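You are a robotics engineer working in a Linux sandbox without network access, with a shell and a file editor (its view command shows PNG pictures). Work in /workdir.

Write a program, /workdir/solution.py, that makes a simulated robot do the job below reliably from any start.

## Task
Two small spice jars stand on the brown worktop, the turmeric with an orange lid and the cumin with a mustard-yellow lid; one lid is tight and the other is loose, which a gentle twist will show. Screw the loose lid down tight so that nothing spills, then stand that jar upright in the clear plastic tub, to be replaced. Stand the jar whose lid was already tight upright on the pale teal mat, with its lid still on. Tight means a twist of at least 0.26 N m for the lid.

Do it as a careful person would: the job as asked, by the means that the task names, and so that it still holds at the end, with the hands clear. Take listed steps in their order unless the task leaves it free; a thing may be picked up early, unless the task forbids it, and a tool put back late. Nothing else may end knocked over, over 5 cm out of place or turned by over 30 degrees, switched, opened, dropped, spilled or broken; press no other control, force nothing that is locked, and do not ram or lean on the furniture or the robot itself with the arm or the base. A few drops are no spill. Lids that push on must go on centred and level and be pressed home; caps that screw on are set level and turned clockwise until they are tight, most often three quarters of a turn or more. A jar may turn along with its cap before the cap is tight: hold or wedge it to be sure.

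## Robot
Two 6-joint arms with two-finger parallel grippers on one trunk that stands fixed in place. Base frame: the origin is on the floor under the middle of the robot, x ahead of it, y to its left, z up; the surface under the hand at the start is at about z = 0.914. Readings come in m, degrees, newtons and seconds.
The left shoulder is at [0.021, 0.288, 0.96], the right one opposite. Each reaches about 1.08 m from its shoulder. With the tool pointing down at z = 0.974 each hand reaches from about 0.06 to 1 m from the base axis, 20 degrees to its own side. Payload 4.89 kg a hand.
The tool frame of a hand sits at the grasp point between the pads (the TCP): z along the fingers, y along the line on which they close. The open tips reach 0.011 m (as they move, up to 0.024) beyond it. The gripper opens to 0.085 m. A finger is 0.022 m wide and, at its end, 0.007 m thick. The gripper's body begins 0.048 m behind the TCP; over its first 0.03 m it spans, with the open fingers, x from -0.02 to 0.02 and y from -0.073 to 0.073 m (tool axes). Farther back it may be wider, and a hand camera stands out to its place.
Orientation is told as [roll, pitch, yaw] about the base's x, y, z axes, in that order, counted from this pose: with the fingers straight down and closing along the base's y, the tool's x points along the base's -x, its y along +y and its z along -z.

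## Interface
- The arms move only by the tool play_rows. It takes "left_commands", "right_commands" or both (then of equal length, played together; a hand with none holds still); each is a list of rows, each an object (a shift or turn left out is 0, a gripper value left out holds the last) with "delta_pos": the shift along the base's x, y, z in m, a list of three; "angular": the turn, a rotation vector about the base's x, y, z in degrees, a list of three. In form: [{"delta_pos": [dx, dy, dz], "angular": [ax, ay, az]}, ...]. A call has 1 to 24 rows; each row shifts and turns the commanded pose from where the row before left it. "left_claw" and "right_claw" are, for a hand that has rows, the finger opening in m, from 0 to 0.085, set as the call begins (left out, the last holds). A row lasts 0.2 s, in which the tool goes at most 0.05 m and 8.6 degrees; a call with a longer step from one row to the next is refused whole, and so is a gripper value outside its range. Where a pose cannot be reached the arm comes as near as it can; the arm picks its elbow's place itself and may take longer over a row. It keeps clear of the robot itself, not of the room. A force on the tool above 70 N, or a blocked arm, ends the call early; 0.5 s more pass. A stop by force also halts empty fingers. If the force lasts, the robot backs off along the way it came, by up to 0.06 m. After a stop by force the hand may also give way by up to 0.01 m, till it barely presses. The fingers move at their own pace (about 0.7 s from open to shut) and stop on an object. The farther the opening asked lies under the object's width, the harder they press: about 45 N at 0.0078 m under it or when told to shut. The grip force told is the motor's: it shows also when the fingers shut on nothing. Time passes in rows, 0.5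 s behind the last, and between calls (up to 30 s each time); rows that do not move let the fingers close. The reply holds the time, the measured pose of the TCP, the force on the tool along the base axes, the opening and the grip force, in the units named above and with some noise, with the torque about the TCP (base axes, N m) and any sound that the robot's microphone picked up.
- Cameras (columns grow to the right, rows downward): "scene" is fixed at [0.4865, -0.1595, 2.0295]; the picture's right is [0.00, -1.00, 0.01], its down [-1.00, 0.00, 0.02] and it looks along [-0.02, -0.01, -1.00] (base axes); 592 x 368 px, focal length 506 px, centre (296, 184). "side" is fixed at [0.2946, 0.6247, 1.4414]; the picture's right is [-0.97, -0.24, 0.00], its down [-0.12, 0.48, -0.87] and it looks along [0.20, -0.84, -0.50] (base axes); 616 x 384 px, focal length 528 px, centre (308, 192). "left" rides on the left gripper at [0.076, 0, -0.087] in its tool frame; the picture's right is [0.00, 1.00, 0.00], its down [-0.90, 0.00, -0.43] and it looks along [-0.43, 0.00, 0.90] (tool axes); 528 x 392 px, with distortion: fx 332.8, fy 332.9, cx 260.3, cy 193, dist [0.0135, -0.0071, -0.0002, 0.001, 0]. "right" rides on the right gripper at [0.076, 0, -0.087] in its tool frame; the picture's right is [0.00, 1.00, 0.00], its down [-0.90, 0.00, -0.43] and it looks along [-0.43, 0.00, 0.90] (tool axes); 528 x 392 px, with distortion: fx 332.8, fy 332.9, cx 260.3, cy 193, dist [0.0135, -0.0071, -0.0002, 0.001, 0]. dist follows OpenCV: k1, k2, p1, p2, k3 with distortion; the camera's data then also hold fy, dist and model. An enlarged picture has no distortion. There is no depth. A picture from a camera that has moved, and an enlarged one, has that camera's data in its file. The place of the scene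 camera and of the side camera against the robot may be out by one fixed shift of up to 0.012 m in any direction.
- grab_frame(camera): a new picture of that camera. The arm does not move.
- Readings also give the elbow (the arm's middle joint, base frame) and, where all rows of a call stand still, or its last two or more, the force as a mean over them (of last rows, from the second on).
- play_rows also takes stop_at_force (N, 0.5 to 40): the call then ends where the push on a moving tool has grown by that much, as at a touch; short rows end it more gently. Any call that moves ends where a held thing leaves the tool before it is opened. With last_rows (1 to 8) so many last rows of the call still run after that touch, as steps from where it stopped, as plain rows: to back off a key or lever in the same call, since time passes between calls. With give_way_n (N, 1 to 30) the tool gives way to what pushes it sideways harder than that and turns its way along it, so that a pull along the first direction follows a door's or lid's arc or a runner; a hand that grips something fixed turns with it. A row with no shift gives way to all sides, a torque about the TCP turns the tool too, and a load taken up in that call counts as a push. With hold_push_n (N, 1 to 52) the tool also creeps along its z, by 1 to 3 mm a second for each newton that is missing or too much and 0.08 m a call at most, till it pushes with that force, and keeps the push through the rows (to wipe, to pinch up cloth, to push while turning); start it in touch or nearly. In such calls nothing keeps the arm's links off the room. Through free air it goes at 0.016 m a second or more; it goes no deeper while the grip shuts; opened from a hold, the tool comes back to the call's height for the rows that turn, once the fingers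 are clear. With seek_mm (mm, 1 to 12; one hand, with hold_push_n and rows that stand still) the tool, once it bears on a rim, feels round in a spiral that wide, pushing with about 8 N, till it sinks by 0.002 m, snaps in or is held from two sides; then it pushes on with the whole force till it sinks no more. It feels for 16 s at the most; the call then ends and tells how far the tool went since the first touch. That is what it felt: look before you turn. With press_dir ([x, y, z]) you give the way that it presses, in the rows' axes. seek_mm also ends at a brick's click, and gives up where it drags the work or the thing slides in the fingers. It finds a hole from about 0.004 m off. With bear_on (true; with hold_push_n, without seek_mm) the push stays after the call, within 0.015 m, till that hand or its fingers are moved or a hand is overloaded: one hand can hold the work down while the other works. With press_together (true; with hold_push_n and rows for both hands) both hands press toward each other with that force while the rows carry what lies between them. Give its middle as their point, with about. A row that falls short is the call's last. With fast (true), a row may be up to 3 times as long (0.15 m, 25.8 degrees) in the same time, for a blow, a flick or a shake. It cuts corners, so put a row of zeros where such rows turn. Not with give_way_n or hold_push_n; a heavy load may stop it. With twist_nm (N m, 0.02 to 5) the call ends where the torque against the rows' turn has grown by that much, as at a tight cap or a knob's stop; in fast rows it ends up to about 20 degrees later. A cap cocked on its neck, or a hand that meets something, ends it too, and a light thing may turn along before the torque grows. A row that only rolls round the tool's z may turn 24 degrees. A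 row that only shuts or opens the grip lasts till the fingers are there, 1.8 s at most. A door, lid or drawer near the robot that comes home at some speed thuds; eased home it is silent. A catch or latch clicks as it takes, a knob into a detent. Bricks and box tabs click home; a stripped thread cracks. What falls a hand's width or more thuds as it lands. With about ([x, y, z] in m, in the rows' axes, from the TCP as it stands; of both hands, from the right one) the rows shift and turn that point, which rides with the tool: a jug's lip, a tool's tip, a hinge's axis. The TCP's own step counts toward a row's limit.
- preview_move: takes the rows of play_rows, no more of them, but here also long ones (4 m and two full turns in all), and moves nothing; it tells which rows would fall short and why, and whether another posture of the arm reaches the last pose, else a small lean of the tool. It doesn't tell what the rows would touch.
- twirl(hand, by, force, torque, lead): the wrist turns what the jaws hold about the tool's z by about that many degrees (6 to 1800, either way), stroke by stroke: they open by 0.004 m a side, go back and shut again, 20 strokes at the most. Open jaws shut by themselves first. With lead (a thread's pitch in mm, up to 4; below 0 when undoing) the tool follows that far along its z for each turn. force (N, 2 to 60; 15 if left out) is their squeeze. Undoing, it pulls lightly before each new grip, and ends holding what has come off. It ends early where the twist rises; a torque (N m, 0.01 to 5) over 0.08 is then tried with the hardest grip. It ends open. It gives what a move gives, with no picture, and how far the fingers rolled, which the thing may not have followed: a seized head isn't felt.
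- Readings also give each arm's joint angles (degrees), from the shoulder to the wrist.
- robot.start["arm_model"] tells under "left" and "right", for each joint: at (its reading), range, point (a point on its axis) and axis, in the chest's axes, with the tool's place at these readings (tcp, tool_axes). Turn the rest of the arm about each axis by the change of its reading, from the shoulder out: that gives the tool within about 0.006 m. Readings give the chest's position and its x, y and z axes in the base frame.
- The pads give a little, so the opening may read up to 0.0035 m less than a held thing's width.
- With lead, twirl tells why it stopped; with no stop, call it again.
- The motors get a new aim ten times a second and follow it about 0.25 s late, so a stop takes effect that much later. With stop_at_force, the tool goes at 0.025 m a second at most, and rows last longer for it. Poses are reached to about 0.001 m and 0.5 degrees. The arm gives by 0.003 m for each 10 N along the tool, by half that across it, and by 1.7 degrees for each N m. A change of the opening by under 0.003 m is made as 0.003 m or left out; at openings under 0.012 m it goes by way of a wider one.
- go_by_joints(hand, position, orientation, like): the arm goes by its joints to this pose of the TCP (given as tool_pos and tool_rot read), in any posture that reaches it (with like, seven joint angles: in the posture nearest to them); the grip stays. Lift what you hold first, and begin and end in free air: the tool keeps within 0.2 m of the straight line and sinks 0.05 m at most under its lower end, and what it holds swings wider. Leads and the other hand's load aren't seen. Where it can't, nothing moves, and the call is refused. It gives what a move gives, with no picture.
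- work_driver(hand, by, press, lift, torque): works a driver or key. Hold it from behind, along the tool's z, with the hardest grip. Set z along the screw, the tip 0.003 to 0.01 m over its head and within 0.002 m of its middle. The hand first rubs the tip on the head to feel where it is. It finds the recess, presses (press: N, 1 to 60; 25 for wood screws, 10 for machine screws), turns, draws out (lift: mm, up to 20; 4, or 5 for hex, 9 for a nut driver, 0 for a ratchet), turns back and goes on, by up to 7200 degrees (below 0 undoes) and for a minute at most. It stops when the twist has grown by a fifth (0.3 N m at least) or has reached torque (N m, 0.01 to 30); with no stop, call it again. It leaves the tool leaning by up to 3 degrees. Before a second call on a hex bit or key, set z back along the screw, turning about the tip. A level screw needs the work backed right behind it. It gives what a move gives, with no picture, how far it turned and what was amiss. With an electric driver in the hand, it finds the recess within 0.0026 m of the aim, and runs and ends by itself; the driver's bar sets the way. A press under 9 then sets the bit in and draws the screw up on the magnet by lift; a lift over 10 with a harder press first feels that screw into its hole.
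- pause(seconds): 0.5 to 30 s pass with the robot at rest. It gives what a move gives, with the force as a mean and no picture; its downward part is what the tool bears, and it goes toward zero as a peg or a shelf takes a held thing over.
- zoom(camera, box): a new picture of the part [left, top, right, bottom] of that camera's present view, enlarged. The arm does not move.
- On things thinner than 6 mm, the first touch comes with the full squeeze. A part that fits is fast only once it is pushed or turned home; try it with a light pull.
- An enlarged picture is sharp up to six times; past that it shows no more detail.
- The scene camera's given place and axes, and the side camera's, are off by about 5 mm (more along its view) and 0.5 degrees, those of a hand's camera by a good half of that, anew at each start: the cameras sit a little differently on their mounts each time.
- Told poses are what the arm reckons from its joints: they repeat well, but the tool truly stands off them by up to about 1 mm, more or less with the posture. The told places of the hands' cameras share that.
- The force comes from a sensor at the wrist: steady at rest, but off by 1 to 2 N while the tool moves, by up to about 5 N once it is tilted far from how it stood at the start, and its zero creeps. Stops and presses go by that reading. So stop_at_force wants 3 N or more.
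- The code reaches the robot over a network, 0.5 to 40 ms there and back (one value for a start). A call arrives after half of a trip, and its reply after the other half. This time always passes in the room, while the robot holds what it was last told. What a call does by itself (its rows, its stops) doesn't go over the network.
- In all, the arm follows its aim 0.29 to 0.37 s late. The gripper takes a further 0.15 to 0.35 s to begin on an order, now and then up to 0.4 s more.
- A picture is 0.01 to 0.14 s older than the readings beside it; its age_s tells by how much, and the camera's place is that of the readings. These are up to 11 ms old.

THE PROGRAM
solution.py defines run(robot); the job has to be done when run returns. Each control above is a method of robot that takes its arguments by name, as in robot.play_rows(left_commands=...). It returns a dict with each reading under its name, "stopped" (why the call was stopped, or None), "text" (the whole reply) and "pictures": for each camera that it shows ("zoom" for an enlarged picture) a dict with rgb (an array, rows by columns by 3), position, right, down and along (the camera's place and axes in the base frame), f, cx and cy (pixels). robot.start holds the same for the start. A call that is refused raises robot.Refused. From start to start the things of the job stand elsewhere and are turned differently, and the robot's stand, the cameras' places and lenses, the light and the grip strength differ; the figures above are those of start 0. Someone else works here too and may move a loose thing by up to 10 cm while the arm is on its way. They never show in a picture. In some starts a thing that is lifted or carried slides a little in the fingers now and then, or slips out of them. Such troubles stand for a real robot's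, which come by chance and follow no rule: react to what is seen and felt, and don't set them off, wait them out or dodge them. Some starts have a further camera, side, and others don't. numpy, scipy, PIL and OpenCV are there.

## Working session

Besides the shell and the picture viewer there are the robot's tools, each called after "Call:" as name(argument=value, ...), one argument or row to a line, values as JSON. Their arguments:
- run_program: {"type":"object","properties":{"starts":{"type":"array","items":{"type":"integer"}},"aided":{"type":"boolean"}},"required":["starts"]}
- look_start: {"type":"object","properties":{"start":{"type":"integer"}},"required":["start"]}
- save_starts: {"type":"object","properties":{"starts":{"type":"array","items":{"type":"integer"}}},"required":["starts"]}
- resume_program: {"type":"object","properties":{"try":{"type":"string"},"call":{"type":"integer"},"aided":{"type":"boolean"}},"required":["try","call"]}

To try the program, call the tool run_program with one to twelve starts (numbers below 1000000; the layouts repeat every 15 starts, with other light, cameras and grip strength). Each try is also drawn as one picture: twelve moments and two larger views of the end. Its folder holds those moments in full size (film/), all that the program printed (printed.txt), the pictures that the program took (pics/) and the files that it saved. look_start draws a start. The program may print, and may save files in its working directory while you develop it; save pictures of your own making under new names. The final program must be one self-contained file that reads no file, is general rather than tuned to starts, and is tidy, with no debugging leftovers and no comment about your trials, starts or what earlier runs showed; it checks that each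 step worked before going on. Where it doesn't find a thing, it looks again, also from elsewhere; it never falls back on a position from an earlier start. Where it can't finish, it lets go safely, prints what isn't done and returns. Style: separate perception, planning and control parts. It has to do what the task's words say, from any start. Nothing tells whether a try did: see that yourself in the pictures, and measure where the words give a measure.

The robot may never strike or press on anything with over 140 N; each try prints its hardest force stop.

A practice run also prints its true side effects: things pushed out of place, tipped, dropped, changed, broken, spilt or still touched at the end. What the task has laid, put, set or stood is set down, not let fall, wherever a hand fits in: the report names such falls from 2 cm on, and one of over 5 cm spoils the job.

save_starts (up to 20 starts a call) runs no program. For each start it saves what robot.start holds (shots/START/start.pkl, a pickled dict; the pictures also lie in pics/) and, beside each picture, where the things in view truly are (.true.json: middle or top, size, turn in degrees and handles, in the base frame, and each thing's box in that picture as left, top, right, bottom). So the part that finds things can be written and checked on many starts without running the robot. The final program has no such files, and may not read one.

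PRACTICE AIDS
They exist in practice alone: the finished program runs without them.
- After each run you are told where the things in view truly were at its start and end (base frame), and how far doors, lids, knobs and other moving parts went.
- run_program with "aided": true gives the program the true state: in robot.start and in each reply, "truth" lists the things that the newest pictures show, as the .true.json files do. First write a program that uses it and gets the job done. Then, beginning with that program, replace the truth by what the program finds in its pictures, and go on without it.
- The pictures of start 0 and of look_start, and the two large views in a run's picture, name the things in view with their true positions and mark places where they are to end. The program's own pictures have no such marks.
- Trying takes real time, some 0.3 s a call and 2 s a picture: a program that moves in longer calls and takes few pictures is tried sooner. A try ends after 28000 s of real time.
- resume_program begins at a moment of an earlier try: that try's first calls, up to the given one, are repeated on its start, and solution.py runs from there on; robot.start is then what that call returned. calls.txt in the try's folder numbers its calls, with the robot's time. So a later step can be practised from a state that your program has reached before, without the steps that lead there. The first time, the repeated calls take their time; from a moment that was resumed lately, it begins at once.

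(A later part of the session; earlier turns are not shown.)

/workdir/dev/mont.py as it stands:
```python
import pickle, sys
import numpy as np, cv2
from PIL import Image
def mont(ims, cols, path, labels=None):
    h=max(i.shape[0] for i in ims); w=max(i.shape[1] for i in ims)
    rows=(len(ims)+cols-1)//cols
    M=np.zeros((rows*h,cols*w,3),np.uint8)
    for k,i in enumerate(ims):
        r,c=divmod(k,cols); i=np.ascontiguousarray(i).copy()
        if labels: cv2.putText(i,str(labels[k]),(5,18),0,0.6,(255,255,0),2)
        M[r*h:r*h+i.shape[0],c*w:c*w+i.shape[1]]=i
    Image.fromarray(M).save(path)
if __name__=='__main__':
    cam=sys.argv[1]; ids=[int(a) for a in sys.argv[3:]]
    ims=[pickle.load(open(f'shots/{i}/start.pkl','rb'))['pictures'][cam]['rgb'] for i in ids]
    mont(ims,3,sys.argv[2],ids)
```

View /workdir/dev/m1.png

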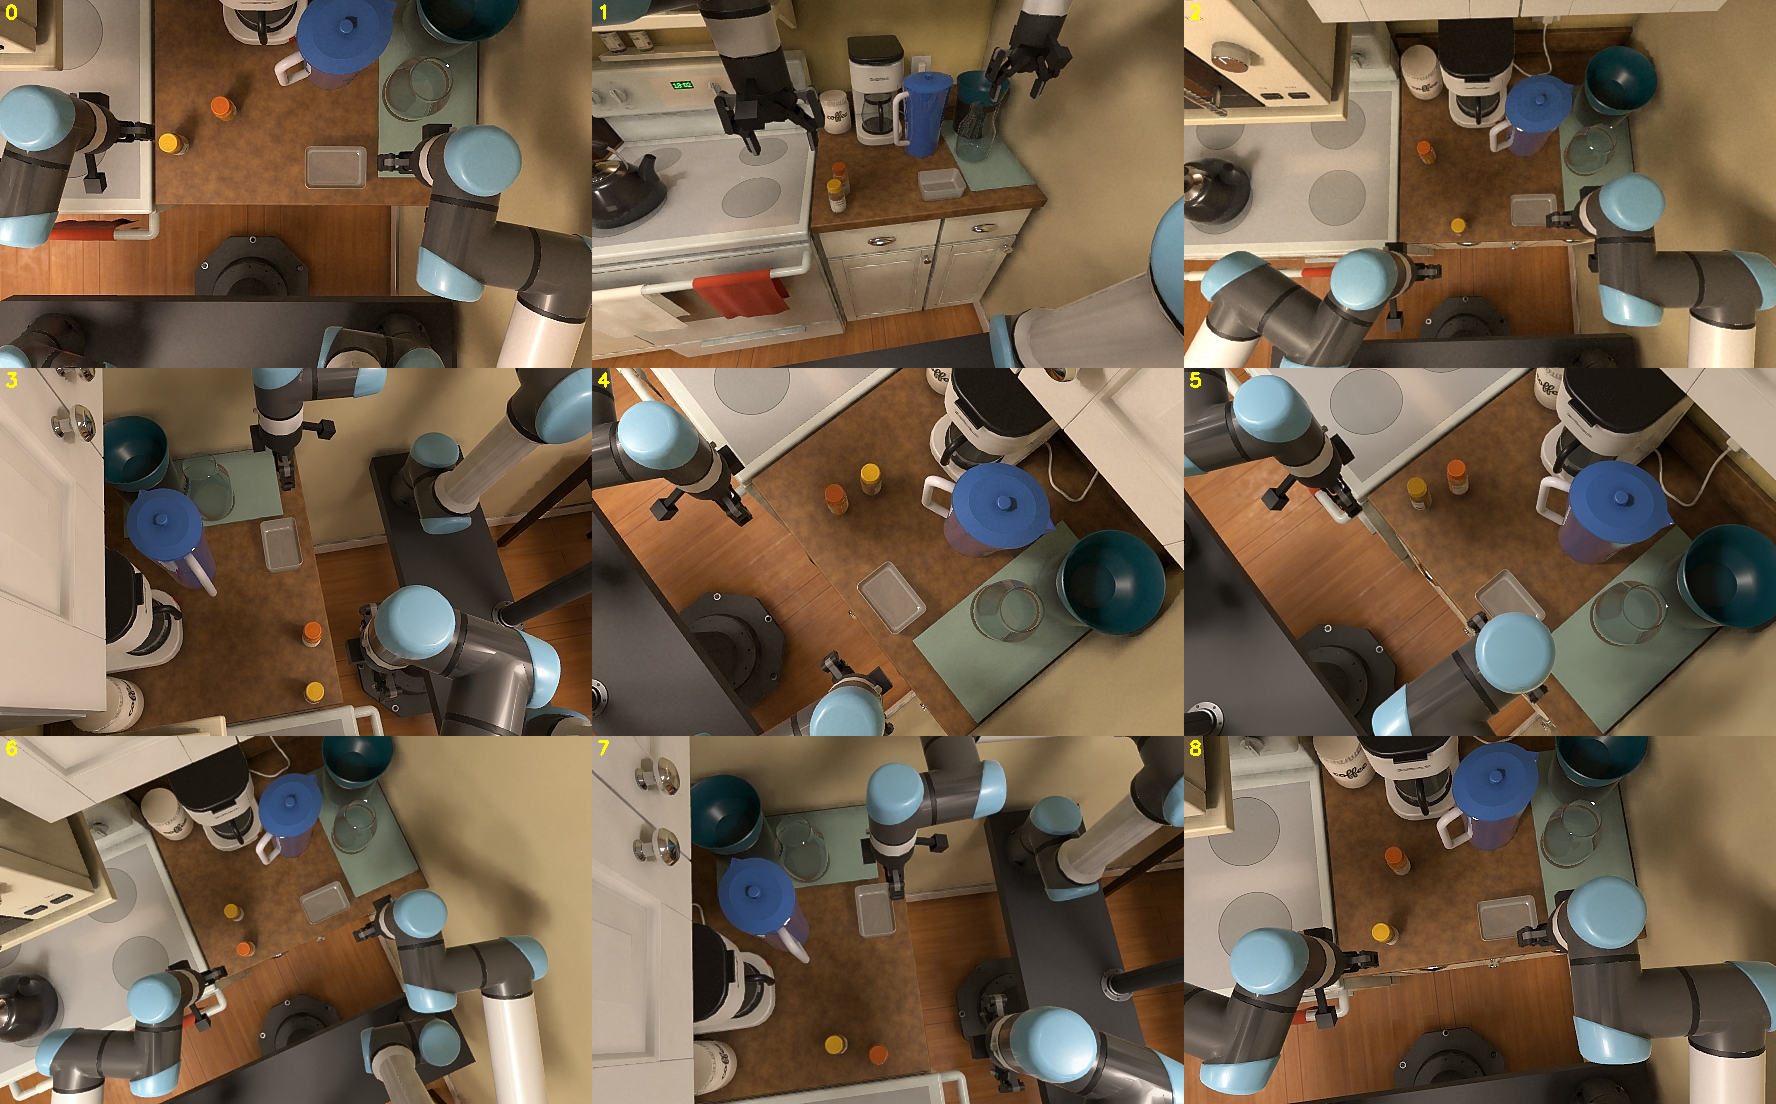

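View /workdir/dev/m2.png

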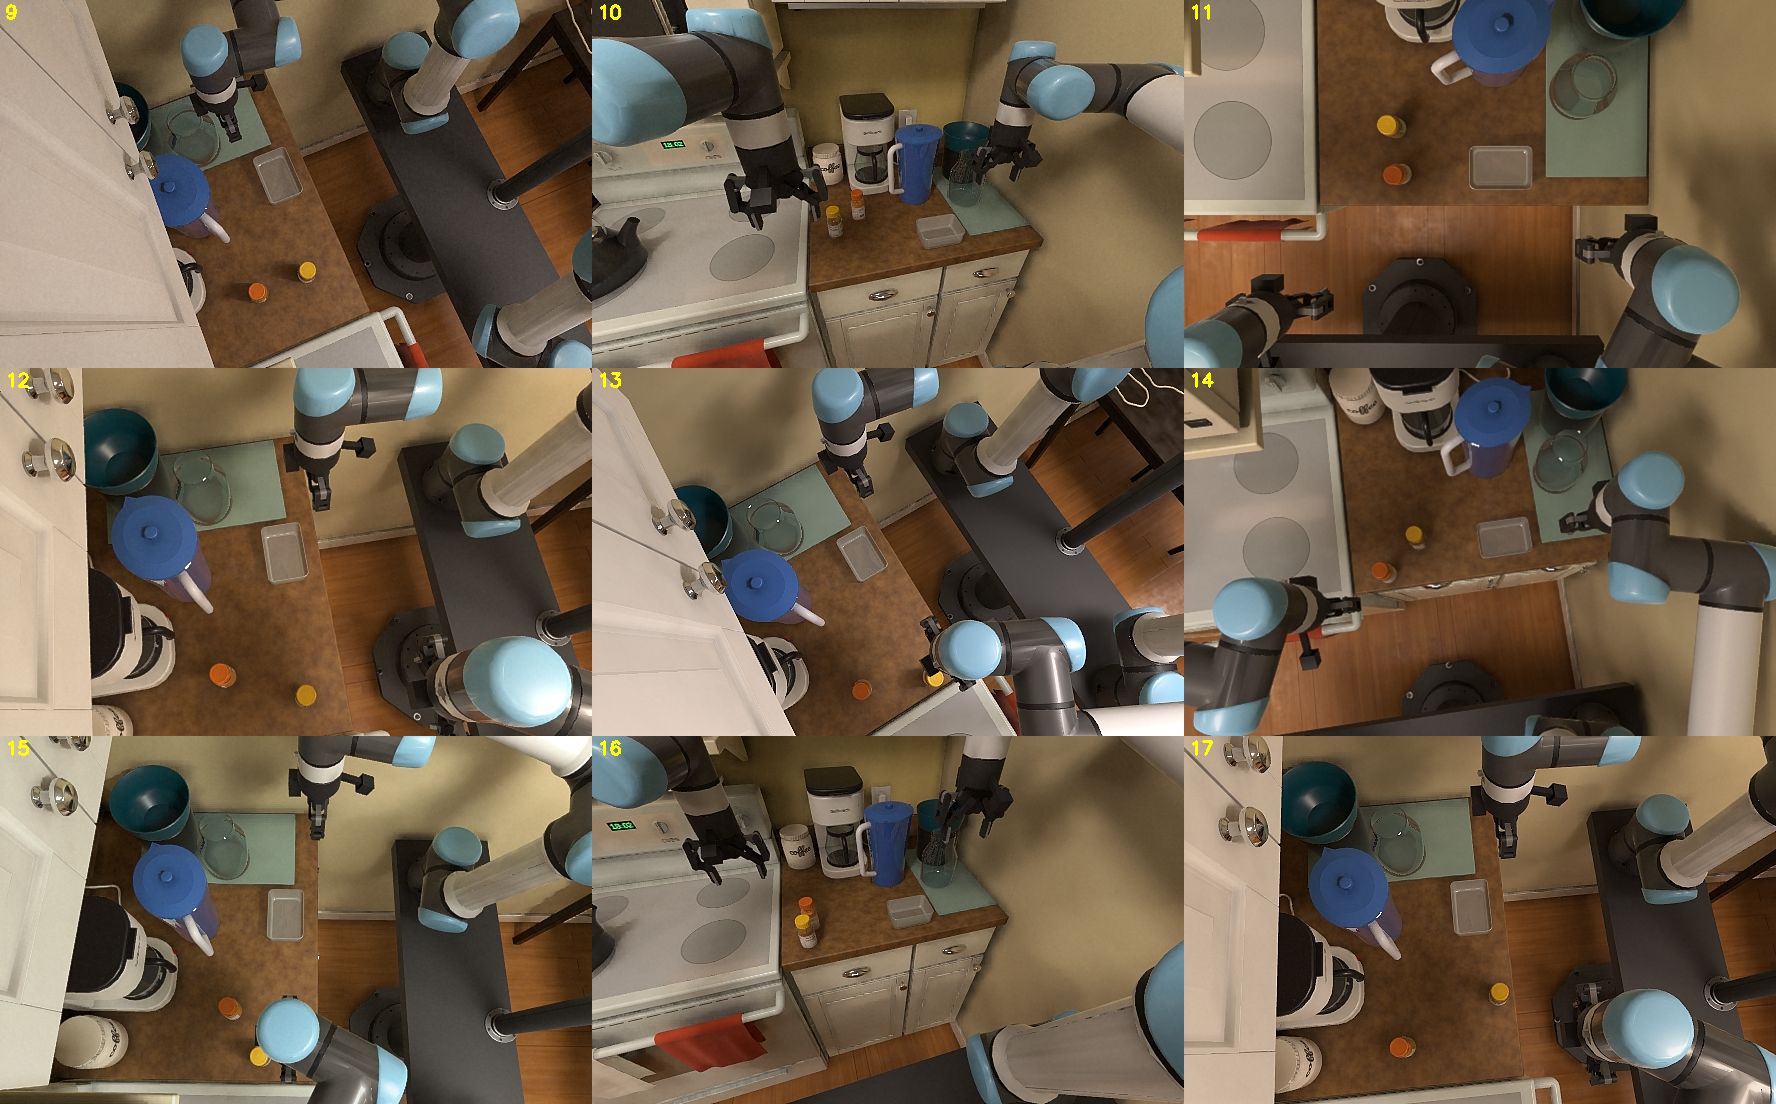

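```bash
cd /workdir; python3 dev/mont.py side dev/m1.png 0 1 2 3 4 5 6 7 8; python3 dev/mont.py left dev/m2.png 0 1 2 3 4 5 6 7 8;  python3 dev/mont.py right dev/m3.png 0 1 2 3 4 5 6 7 8; python3 - <<'E'
import pickle,json,glob
for i in range(20):
    s=pickle.load(open(f'shots/{i}/start.pkl','rb'))
    print(i,list(s['pictures']), s['left_tool_rot'], s['right_tool_rot'], s['left_joint angles'], s['right_joint angles'], s['pictures']['side']['position'] if 'side' in s['pictures'] else None, s['pictures']['left']['f'],s['pictures']['left']['rgb'].shape)
names={}
for f in glob.glob('shots/*/pics/*.true.json'):
    i=int(f.split('/')[1])
    th=json.load(open(f))['things']
    tub=[t for t in th if t['name']=='notions tub' and 'centre' in t]
    if not tub: continue
    c=tub[0]['centre']
    for t in th:
        p=t.get('centre',t.get('top'))
        if p and t['name'] not in('spice jar','lid'):
            names.setdefault(t['name'],set()).add((round(p[0]-c[0]+.49,2),round(p[1]-c[1]-.25,2),round(p[2],2),str(t.get('size'))))
for k,v in names.items(): print(k,v)
E
```

```text
0 ['scene', 'right', 'left', 'side'] [0.0, -0.1, 0.0] [0.0, -0.1, 0.0] [16.3, 6.9, 0.0, 80.0, 87.0, 90.0, 16.3] [-10.4, -9.2, 0.0, 88.6, 79.4, 90.0, -10.4] [0.2946 0.6247 1.4414] 332.8 (392, 528, 3)
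1 ['scene', 'right', 'left', 'side'] [0.0, 0.0, 0.0] [0.0, 0.0, 0.0] [27.1, -7.7, 0.0, 81.7, 74.0, 90.0, 27.1] [-9.8, -8.8, 0.0, 82.3, 73.5, 90.0, -9.7] [0.2364 0.5957 1.3745] 332.8 (392, 528, 3)
2 ['scene', 'right', 'left', 'side'] [0.0, -0.1, -0.1] [0.0, 0.0, 0.0] [32.7, -1.4, 0.0, 78.4, 77.0, 90.0, 32.6] [-2.0, -9.4, 0.0, 84.1, 74.7, 90.0, -2.0] [0.3453 0.6654 1.2814] 332.8 (392, 528, 3)
3 ['scene', 'right', 'left', 'side'] [0.0, 0.0, 0.0] [0.0, 0.0, -0.1] [29.6, -5.3, 0.0, 82.0, 76.7, 90.0, 29.6] [-3.2, -11.1, 0.0, 88.9, 77.9, 90.0, -3.1] [0.1356 0.629  1.3723] 332.8 (392, 528, 3)
4 ['scene', 'right', 'left', 'side'] [0.0, 0.0, 0.0] [0.0, 0.0, -0.1] [27.1, 5.1, 0.0, 84.2, 89.3, 90.0, 27.1] [-7.7, -15.9, 0.0, 100.0, 84.1, 90.0, -7.7] [0.1816 0.8432 1.491 ] 332.8 (392, 528, 3)
5 ['scene', 'right', 'left', 'side'] [0.0, 0.1, 0.0] [0.0, 0.0, 0.0] [25.3, 3.0, 0.0, 83.9, 86.9, 90.0, 25.2] [-4.5, -7.0, 0.0, 86.2, 79.2, 90.0, -4.5] [0.2116 0.5516 1.2992] 332.8 (392, 528, 3)
6 ['scene', 'right', 'left', 'side'] [-0.1, -0.1, 0.0] [0.0, -0.1, 0.0] [26.4, 4.2, 0.0, 83.6, 87.9, 90.0, 26.4] [-14.0, -20.9, 0.0, 102.5, 81.7, 90.0, -14.0] [0.3181 0.9716 1.275 ] 332.8 (392, 528, 3)
7 ['scene', 'right', 'left', 'side'] [0.0, 0.0, 0.0] [0.0, 0.0, -0.1] [29.3, -5.4, 0.0, 81.0, 75.6, 90.0, 29.3] [4.1, -5.1, 0.0, 87.4, 82.3, 90.0, 4.2] [0.1678 0.5439 1.4165] 332.8 (392, 528, 3)
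8 ['scene', 'right', 'left', 'side'] [0.0, -0.1, 0.0] [0.0, 0.0, 0.0] [26.5, 4.5, 0.0, 80.5, 85.1, 90.0, 26.5] [-3.3, -10.7, 0.0, 86.3, 75.5, 90.0, -3.3] [0.1389 0.5192 1.2977] 332.8 (392, 528, 3)
9 ['scene', 'right', 'left', 'side'] [-0.2, 0.0, 0.0] [0.0, 0.0, 0.0] [-41.4, -19.8, 0.0, 100.2, 80.2, 89.9, -41.3] [-7.2, -0.4, 0.0, 84.8, 84.5, 90.0, -7.2] [0.1488 0.9742 1.3372] 332.8 (392, 528, 3)
10 ['scene', 'right', 'left', 'side'] [0.0, 0.0, 0.1] [0.0, 0.0, -0.1] [30.4, -4.7, 0.0, 84.2, 79.5, 90.0, 30.5] [-16.2, -13.0, 0.0, 99.0, 86.0, 90.0, -16.2] [ 0.3222 -0.0488  1.9529] 332.8 (392, 528, 3)
11 ['scene', 'right', 'left', 'side'] [0.0, 0.0, 0.0] [0.0, 0.0, 0.0] [34.1, -0.4, 0.0, 82.0, 81.5, 90.0, 34.1] [-25.5, -10.2, 0.0, 83.4, 73.2, 90.0, -25.6] [0.3052 0.5372 1.3027] 332.8 (392, 528, 3)
12 ['scene', 'right', 'left', 'side'] [0.0, 0.0, 0.0] [0.0, 0.0, 0.0] [29.0, -5.2, 0.0, 78.7, 73.5, 90.0, 29.0] [-2.0, -10.9, 0.0, 94.7, 83.8, 90.0, -1.9] [0.3566 0.9554 1.5225] 332.8 (392, 528, 3)
13 ['scene', 'right', 'left', 'side'] [0.0, 0.0, -0.1] [-0.1, 0.0, 0.0] [26.8, 4.9, 0.0, 80.5, 85.4, 90.0, 26.8] [-8.9, -16.0, 0.0, 93.7, 77.7, 90.1, -8.9] [0.3379 0.6905 1.3061] 332.8 (392, 528, 3)
14 ['scene', 'right', 'left', 'side'] [0.0, 0.0, 0.0] [-0.1, 0.0, 0.0] [21.2, -1.3, 0.0, 83.9, 82.6, 90.0, 21.1] [-13.7, -2.6, 0.0, 84.7, 82.1, 90.1, -13.7] [0.1677 0.5399 1.3989] 332.8 (392, 528, 3)
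15 ['scene', 'right', 'left', 'side'] [0.0, 0.0, 0.0] [0.0, 0.0, -0.1] [27.0, 5.0, 0.0, 83.4, 88.3, 90.0, 27.0] [-12.8, -18.2, 0.0, 92.3, 74.1, 90.0, -12.7] [0.3099 0.6877 1.2392] 332.8 (392, 528, 3)
16 ['scene', 'right', 'left', 'side'] [0.0, 0.0, 0.0] [0.0, 0.0, 0.0] [13.8, 4.2, 0.0, 83.8, 88.0, 90.0, 13.8] [-6.3, -13.3, 0.0, 88.7, 75.4, 90.0, -6.3] [0.0667 0.9586 1.3817] 332.8 (392, 528, 3)
17 ['scene', 'right', 'left', 'side'] [0.0, 0.0, 0.0] [0.0, 0.0, 0.0] [31.4, -2.6, 0.0, 78.1, 75.5, 90.0, 31.4] [-1.6, -8.8, 0.0, 82.1, 73.3, 90.0, -1.6] [0.3723 0.6336 1.4147] 332.8 (392, 528, 3)
18 ['scene', 'right', 'left', 'side'] [0.0, 0.0, 0.0] [0.0, -0.1, 0.0] [32.2, -2.6, 0.0, 82.6, 79.9, 90.0, 32.2] [-5.8, -13.9, 0.0, 94.2, 80.4, 90.0, -5.8] [0.251  0.6934 1.3193] 332.8 (392, 528, 3)
19 ['scene', 'right', 'left', 'side'] [0.0, 0.0, 0.0] [-0.1, 0.0, 0.0] [28.4, 6.6, 0.0, 82.4, 89.0, 90.0, 28.4] [-7.3, -14.4, 0.0, 90.7, 76.3, 90.1, -7.3] [0.2835 0.5535 1.2208] 332.8 (392, 528, 3)
notions tub {(0.49, -0.25, 0.94, '[0.13, 0.09, 0.05]'), (0.49, -0.25, 0.92, '[0.11, 0.072]')}
drying mat {(0.68, -0.46, 0.92, '[0.215, 0.42, 0.006]')}
pitcher lid {(0.72, -0.25, 1.17, '[0.166, 0.144, 0.038]')}
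glass jar {(0.65, -0.41, 1.01, '[0.12, 0.117, 0.185]')}
water pitcher {(0.71, -0.23, 1.04, '[0.239, 0.14, 0.25]')}
mixing bowl {(0.81, -0.47, 1.07, '[0.184, 0.179, 0.096]'), (0.8, -0.47, 1.07, '[0.184, 0.179, 0.096]')}
coffee machine switch {(0.76, -0.16, 0.93, 'None'), (0.77, -0.16, 0.93, 'None')}
cooking pot {(0.81, -0.47, 0.99, '[0.16, 0.156, 0.14]'), (0.8, -0.47, 0.99, '[0.16, 0.156, 0.14]')}
kettle lid {(0.57, 0.69, 1.05, '[0.098, 0.098, 0.037]')}
stove kettle {(0.58, 0.68, 1.03, '[0.232, 0.199, 0.224]')}
coffee jug {(0.82, -0.1, 1.02, '[0.173, 0.128, 0.132]')}
coffee machine lid {(0.89, -0.1, 1.22, 'None')}
microwave start button {(0.62, 0.19, 1.44, 'None')}
microwave stop button {(0.62, 0.23, 1.44, 'None')}
coffee canister {(0.91, 0.07, 0.98, '[0.11, 0.11, 0.138]')}
corner cupboard drawer {(0.62, -0.4, 0.77, 'None')}
pan cupboard drawer {(0.62, -0.06, 0.76, 'None')}
front right burner knob {(0.88, 0.21, 1.12, 'None')}
rear right burner knob {(0.88, 0.29, 1.12, 'None')}
```

View /workdir/dev/m1.png

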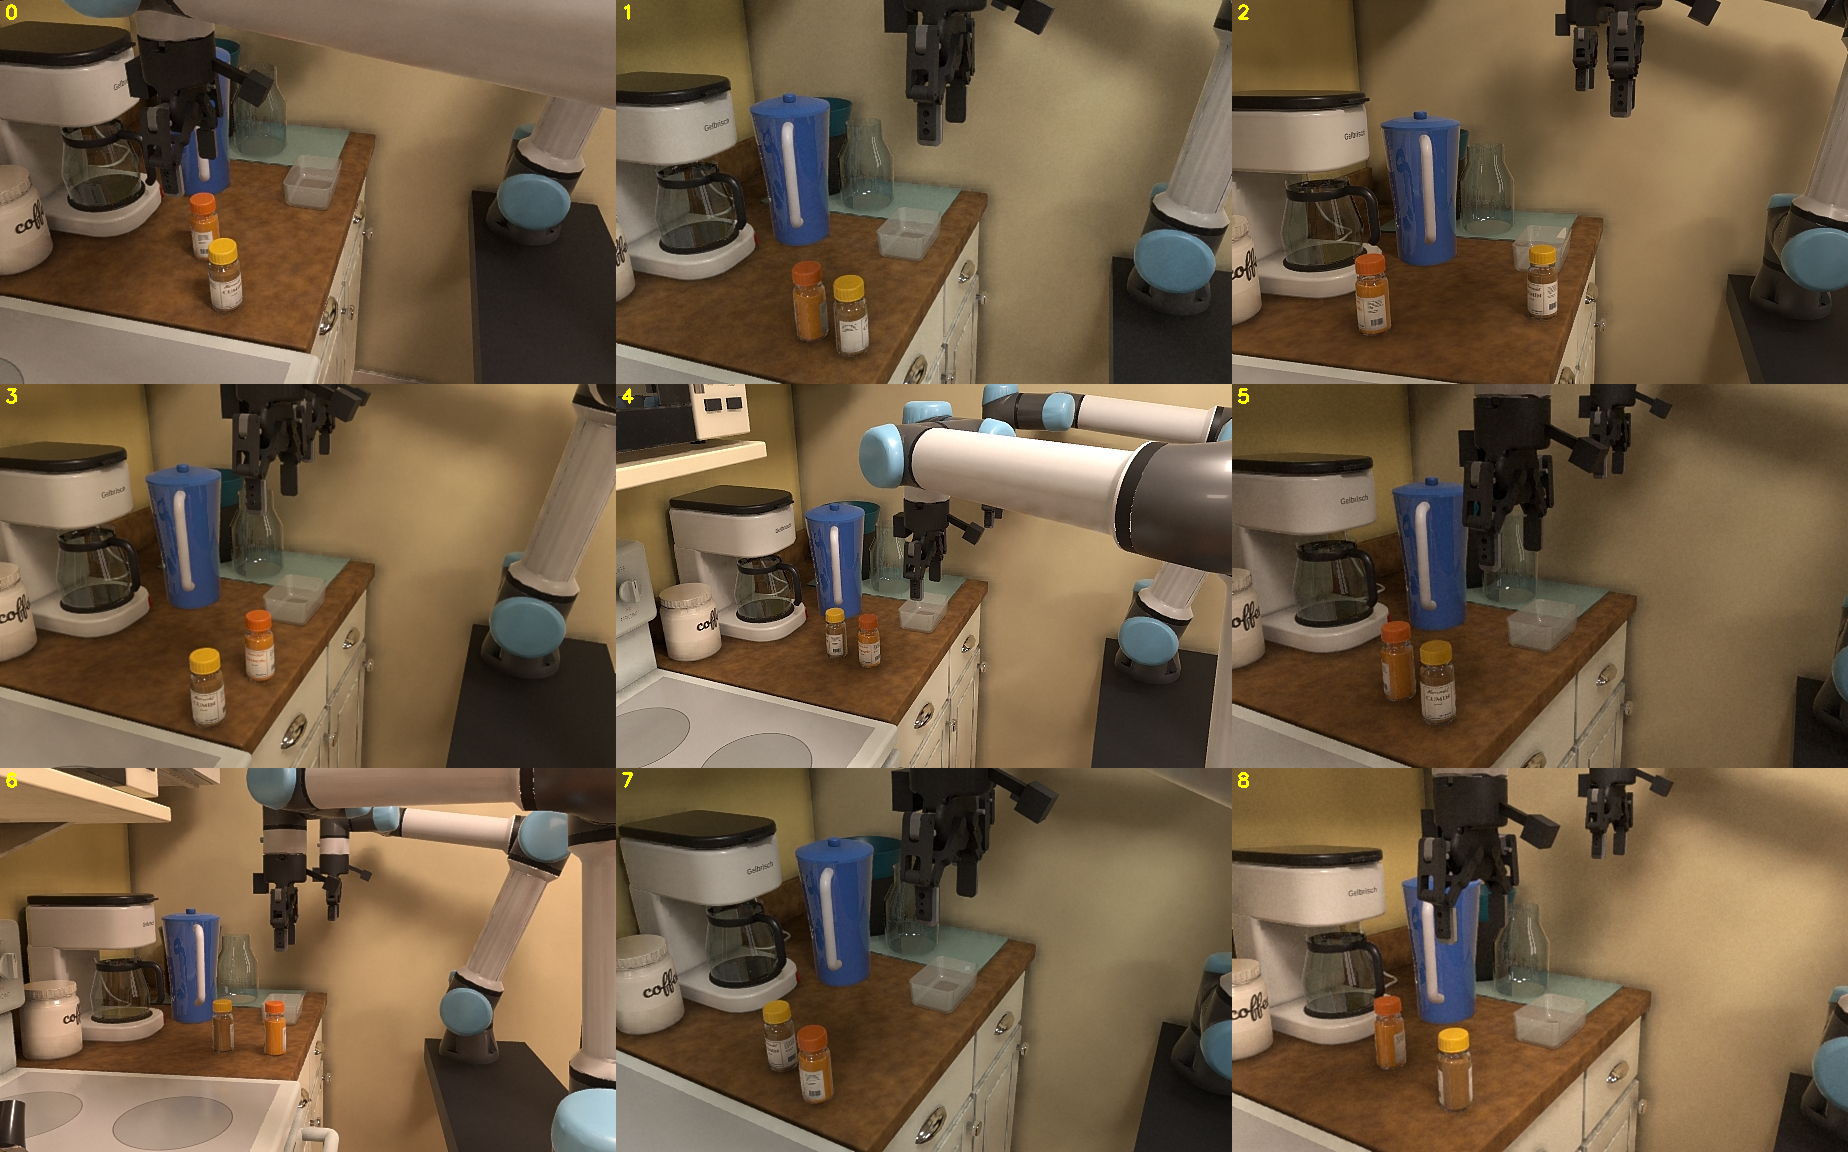

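View /workdir/dev/m2.png

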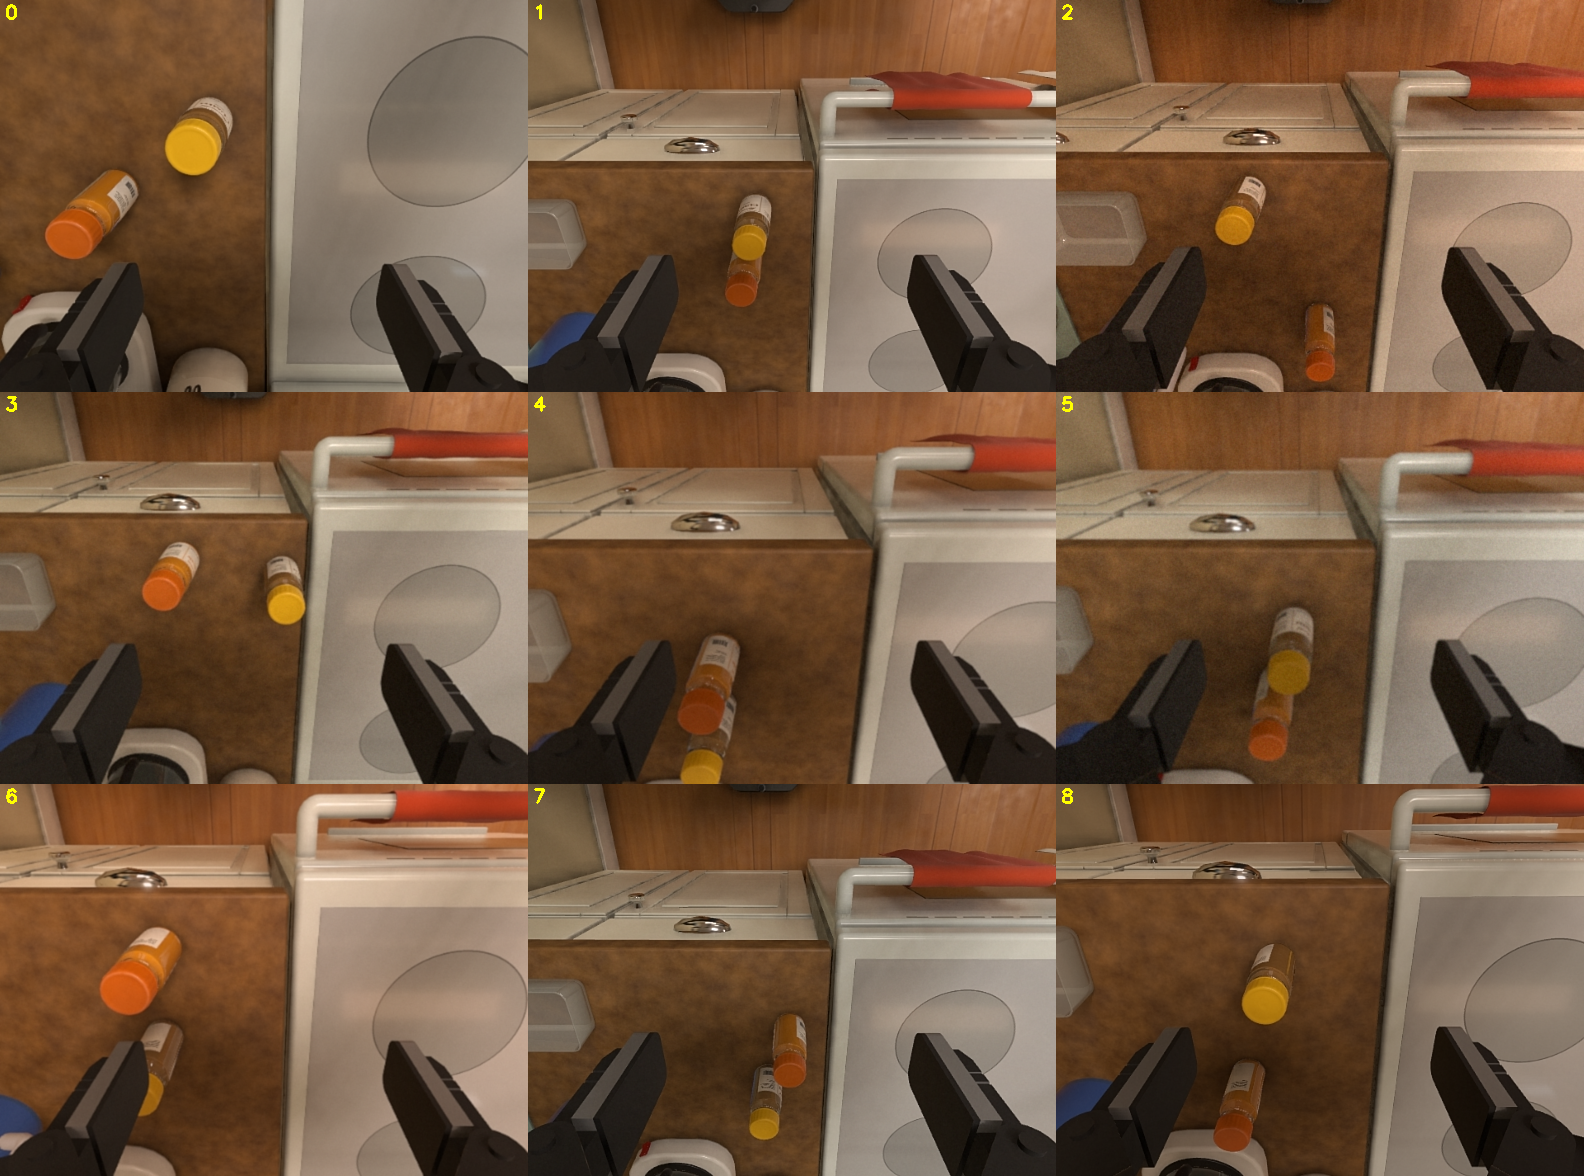

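View /workdir/dev/m3.png

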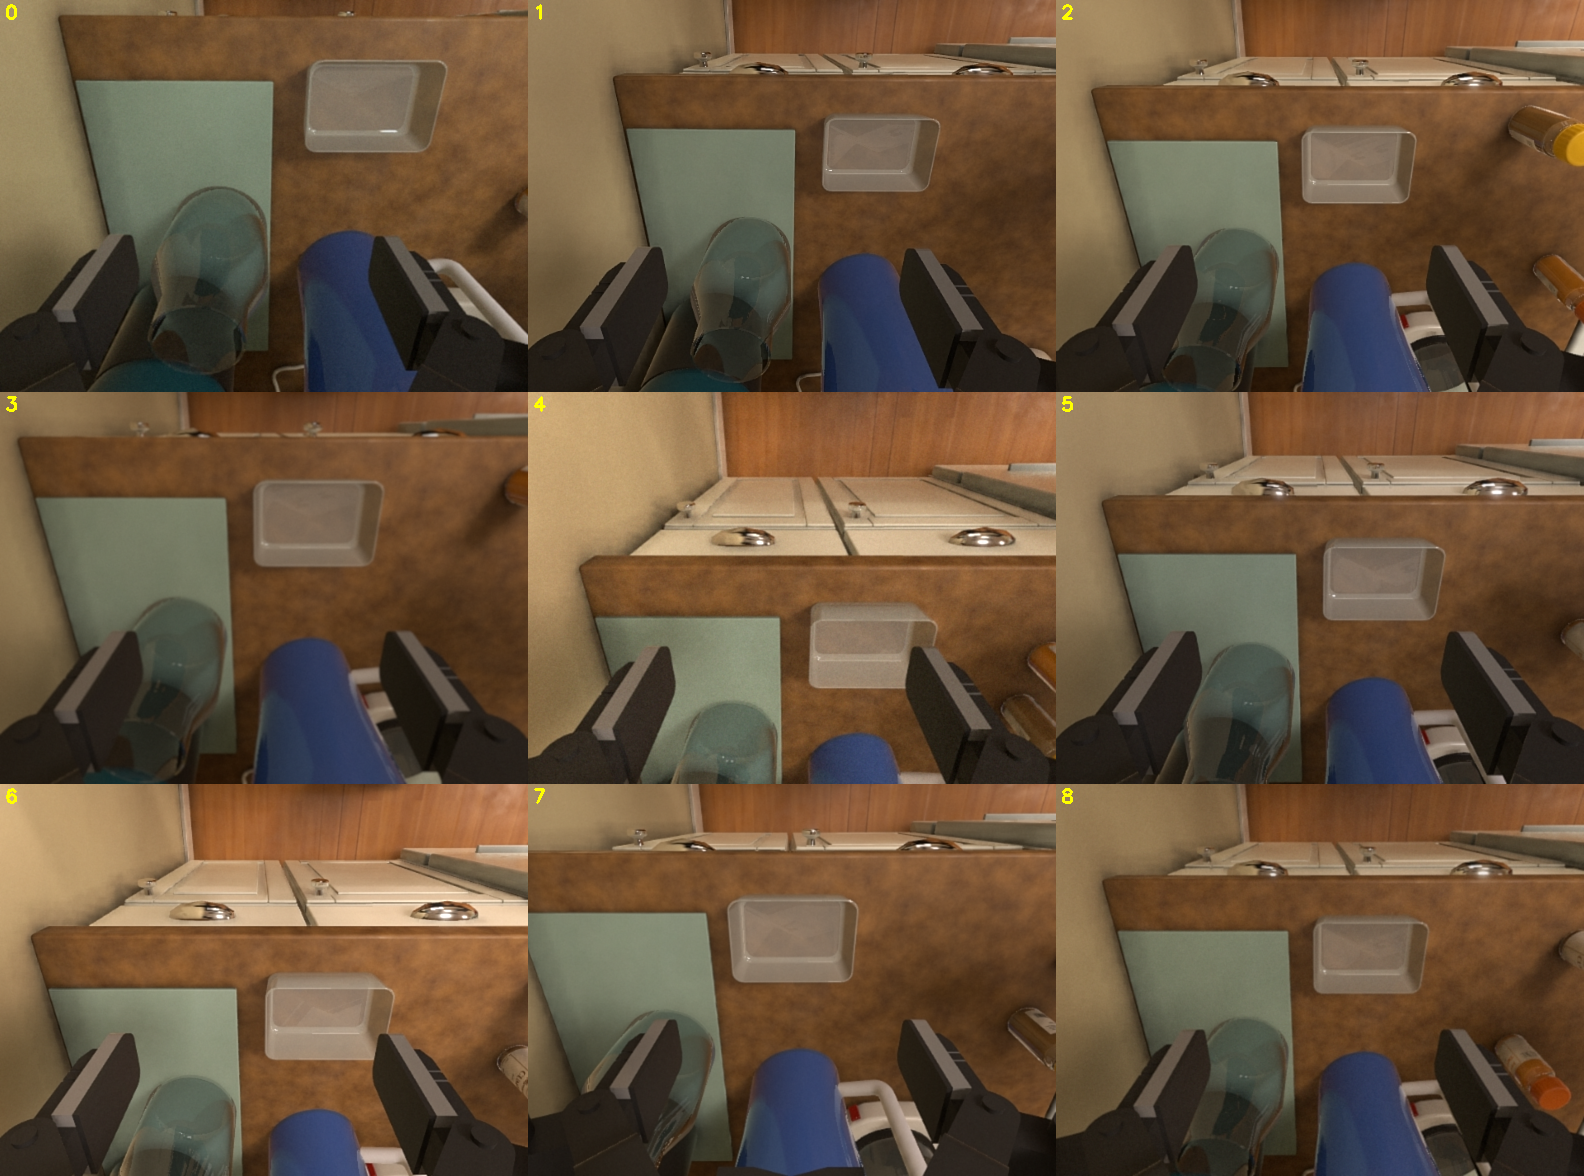

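```bash
cd /workdir; cat > dev/kin.py <<'E'
import pickle, numpy as np
from scipy.spatial.transform import Rotation as R
from scipy.optimize import least_squares
S=pickle.load(open('/workdir/shots/0/start.pkl','rb'))
CH=np.array([0,0,0.96])
def fk(side,q,model=S['arm_model']):
    m=model[side]; Rm=np.eye(3); t=np.zeros(3); pts=[]; axs=[]
    for at,p,a,qi in zip(m['at'],m['point'],m['axis'],q):
        p=np.array(p); a=np.array(a,float)
        pts.append(Rm@p+t+CH); axs.append(Rm@a)
        if np.linalg.norm(a)<.5: continue
        r=R.from_rotvec(a/np.linalg.norm(a)*np.radians(qi-at)).as_matrix()
        t=Rm@(p-r@p)+t; Rm=Rm@r
    return Rm@np.array(m['tcp'])+t+CH, Rm@np.array(m['tool_axes']).T, np.array(pts), np.array(axs)
def ik(side,p,Rt,q0):
    idx=[0,1,3,4,5,6]; rg=np.array(S['arm_model'][side]['range'])[idx]
    def f(x):
        q=np.zeros(7); q[idx]=x
        P,M,_,_=fk(side,q)
        return np.r_[P-p,0.2*R.from_matrix(M@Rt.T).as_rotvec()]
    r=least_squares(f,np.clip(np.array(q0,float)[idx],rg[:,0]+.1,rg[:,1]-.1),bounds=(rg[:,0],rg[:,1]))
    q=np.zeros(7); q[idx]=r.x
    return q,np.linalg.norm(r.fun)
def side_R(psi,tilt=0):
    psi,tilt=np.radians([psi,tilt])
    z=np.array([np.cos(psi)*np.cos(tilt),np.sin(psi)*np.cos(tilt),-np.sin(tilt)])
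    y=np.array([np.sin(psi),-np.cos(psi),0]); x=np.cross(y,z)
    return np.c_[x,y,z]
def down_R(yaw):
    return R.from_euler('z',yaw,degrees=True).as_matrix()@np.diag([-1,1,-1.])
if __name__=='__main__':
    np.set_printoptions(precision=3,suppress=True,linewidth=150)
    print(side_R(0))
    rng=np.random.default_rng(0)
    for psi in (0,-20,-40,-60):
      for p in ([0.47,0.0,0.955],):
        sols=[]
        for k in range(40):
            q,e=ik('left',np.array(p),side_R(psi),rng.uniform(-170,170,7))
            if e<1e-4 and not any(np.abs(q-s).max()<1 for s in sols): sols.append(q)
        for q in sols:
            _,_,pts,_=fk('left',q); print(psi,p,q.round(0),'elbow',pts[3],'w1',pts[4],'w2',pts[5])
E
python3 dev/kin.py
python3 - <<'E'
import pickle, numpy as np, cv2
from PIL import Image
for i,c in ((4,'side'),(6,'side'),(2,'scene'),(6,'scene')):
    s=pickle.load(open(f'/workdir/shots/{i}/start.pkl','rb'))
    Image.fromarray(cv2.resize(s['pictures'][c]['rgb'],None,fx=2,fy=2,interpolation=cv2.INTER_CUBIC)).save(f'/workdir/dev/u_{i}{c}.png')
E
```

```text
[[ 0.  0.  1.]
 [ 0. -1.  0.]
 [ 1.  0. -0.]]
0 [0.47, 0.0, 0.955] [  51.   24.    0.  115.   48. -141.   -0.] elbow [0.163 0.282 1.349] w1 [0.327 0.08  1.055] w2 [0.228 0.    1.055]
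-20 [0.47, 0.0, 0.955] [  41.   17.    0.  126.   53. -111.   -0.] elbow [0.147 0.334 1.367] w1 [0.326 0.179 1.055] w2 [0.243 0.083 1.055]
-40 [0.47, 0.0, 0.955] [ 27.  13.   0. 132.  55. -77.  -0.] elbow [0.14  0.372 1.375] w1 [0.342 0.269 1.055] w2 [0.285 0.156 1.055]
-60 [0.47, 0.0, 0.955] [ 14.  14.   0. 130.  54. -44.  -0.] elbow [0.157 0.388 1.373] w1 [0.38  0.333 1.055] w2 [0.349 0.21  1.055]
```

View /workdir/dev/u_6side.png

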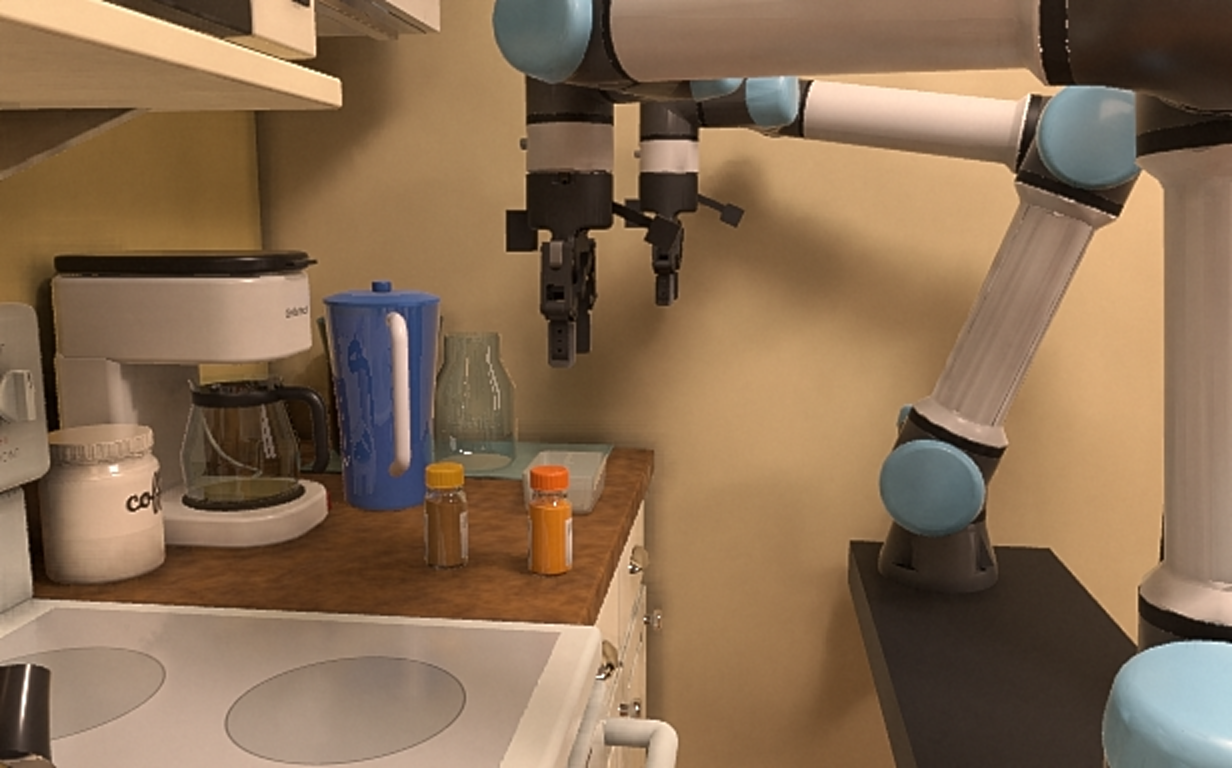

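View /workdir/dev/u_6scene.png

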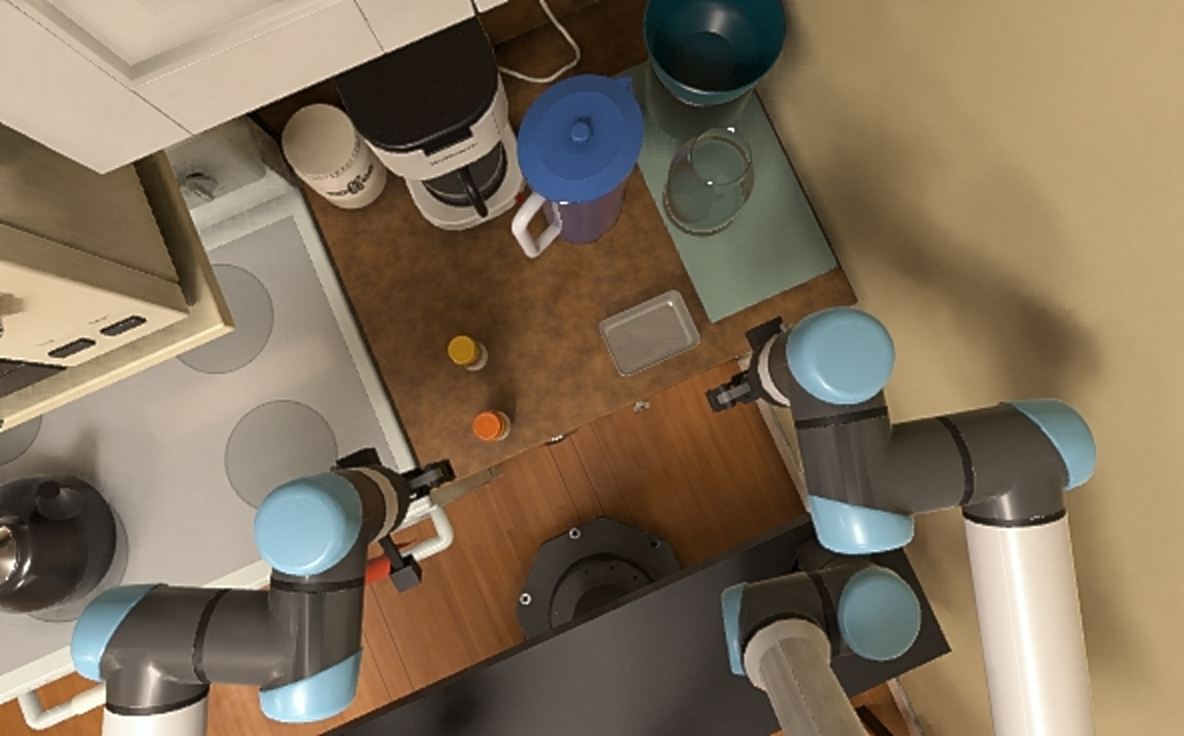

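```bash
cd /workdir; cat > dev/tri.py <<'E'
import pickle, numpy as np
np.set_printoptions(precision=3,suppress=True)
def ray(p,u,v):
    d=p['along']+p['right']*(u-p['cx'])/p['f']+p['down']*(v-p['cy'])/p['f']; return p['position'],d/np.linalg.norm(d)
def tri(rs):
    A=np.zeros((3,3));b=np.zeros(3)
    for o,d in rs:
        M=np.eye(3)-np.outer(d,d);A+=M;b+=M@o
    x=np.linalg.solve(A,b); return x,[round(float(np.linalg.norm(np.cross(x-o,d))),4) for o,d in rs]
def onz(r,z): o,d=r; return o+d*(z-o[2])/d[2]
def ony(r,y): o,d=r; return o+d*(y-o[1])/d[1]
if __name__=='__main__':
    P=pickle.load(open('shots/6/start.pkl','rb'))['pictures']
    a=lambda u,v:ray(P['side'],u/2,v/2); b=lambda u,v:ray(P['scene'],u/2,v/2)
    print('offset .05,-.05')
    print('shelf top corner',tri([a(341,78),b(234,327)])); print(ony(a(341,107),0.08))
    print('counter right front',tri([a(654,451),b(857,302)]))
    print('counter left front',tri([a(600,612),b(425,497)]))
    print('pitcher knob',tri([a(381,283),b(581,130)]))
    print('handle top',tri([a(396,317),b(518,222)]))
    print('cupboard bottom right', ony(a(440,30),-0.36),ony(a(440,30),-0.3),ony(a(440,30),-0.5))
    print('stove handle',tri([a(665,732),b(443,545)]))
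    print('plate corner',tri([a(849,542),b(868,495)]))
    print('left wrist top', tri([a(570,0),b(310,520)]))
    for z in (1.4,1.45,1.5): print(onz(b(300,95),z),onz(b(470,15),z))
    P=pickle.load(open('shots/2/start.pkl','rb'))['pictures']
    for z in (1.4,1.45,1.5): print(onz(ray(P['scene'],140,22),z),onz(ray(P['scene'],532,12),z))
E
python3 dev/tri.py
```

```text
offset .05,-.05
shelf top corner (array([0.664, 0.079, 1.388]), [0.0038, 0.0038])
[0.668 0.08  1.366]
counter right front (array([ 0.465, -0.624,  0.912]), [0.0046, 0.0046])
counter left front (array([0.454, 0.092, 0.928]), [0.0103, 0.0103])
pitcher knob (array([ 0.777, -0.302,  1.191]), [0.002, 0.002])
handle top (array([ 0.719, -0.191,  1.159]), [0.0005, 0.0005])
cupboard bottom right [ 0.708 -0.36   1.503] [ 0.691 -0.3    1.492] [ 0.749 -0.5    1.526]
stove handle (array([0.384, 0.119, 0.833]), [0.0004, 0.0004])
plate corner (array([ 0.17 , -0.546,  0.801]), [0.0035, 0.0035])
left wrist top (array([0.475, 0.051, 1.455]), [0.0015, 0.0015])
[ 0.825 -0.056  1.4  ] [ 0.832 -0.221  1.4  ]
[ 0.794 -0.065  1.45 ] [ 0.801 -0.217  1.45 ]
[ 0.764 -0.074  1.5  ] [ 0.77  -0.213  1.5  ]
[0.846 0.179 1.4  ] [ 0.844 -0.557  1.4  ]
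[0.809 0.156 1.45 ] [ 0.807 -0.519  1.45 ]
[0.772 0.133 1.5  ] [ 0.771 -0.481  1.5  ]
```

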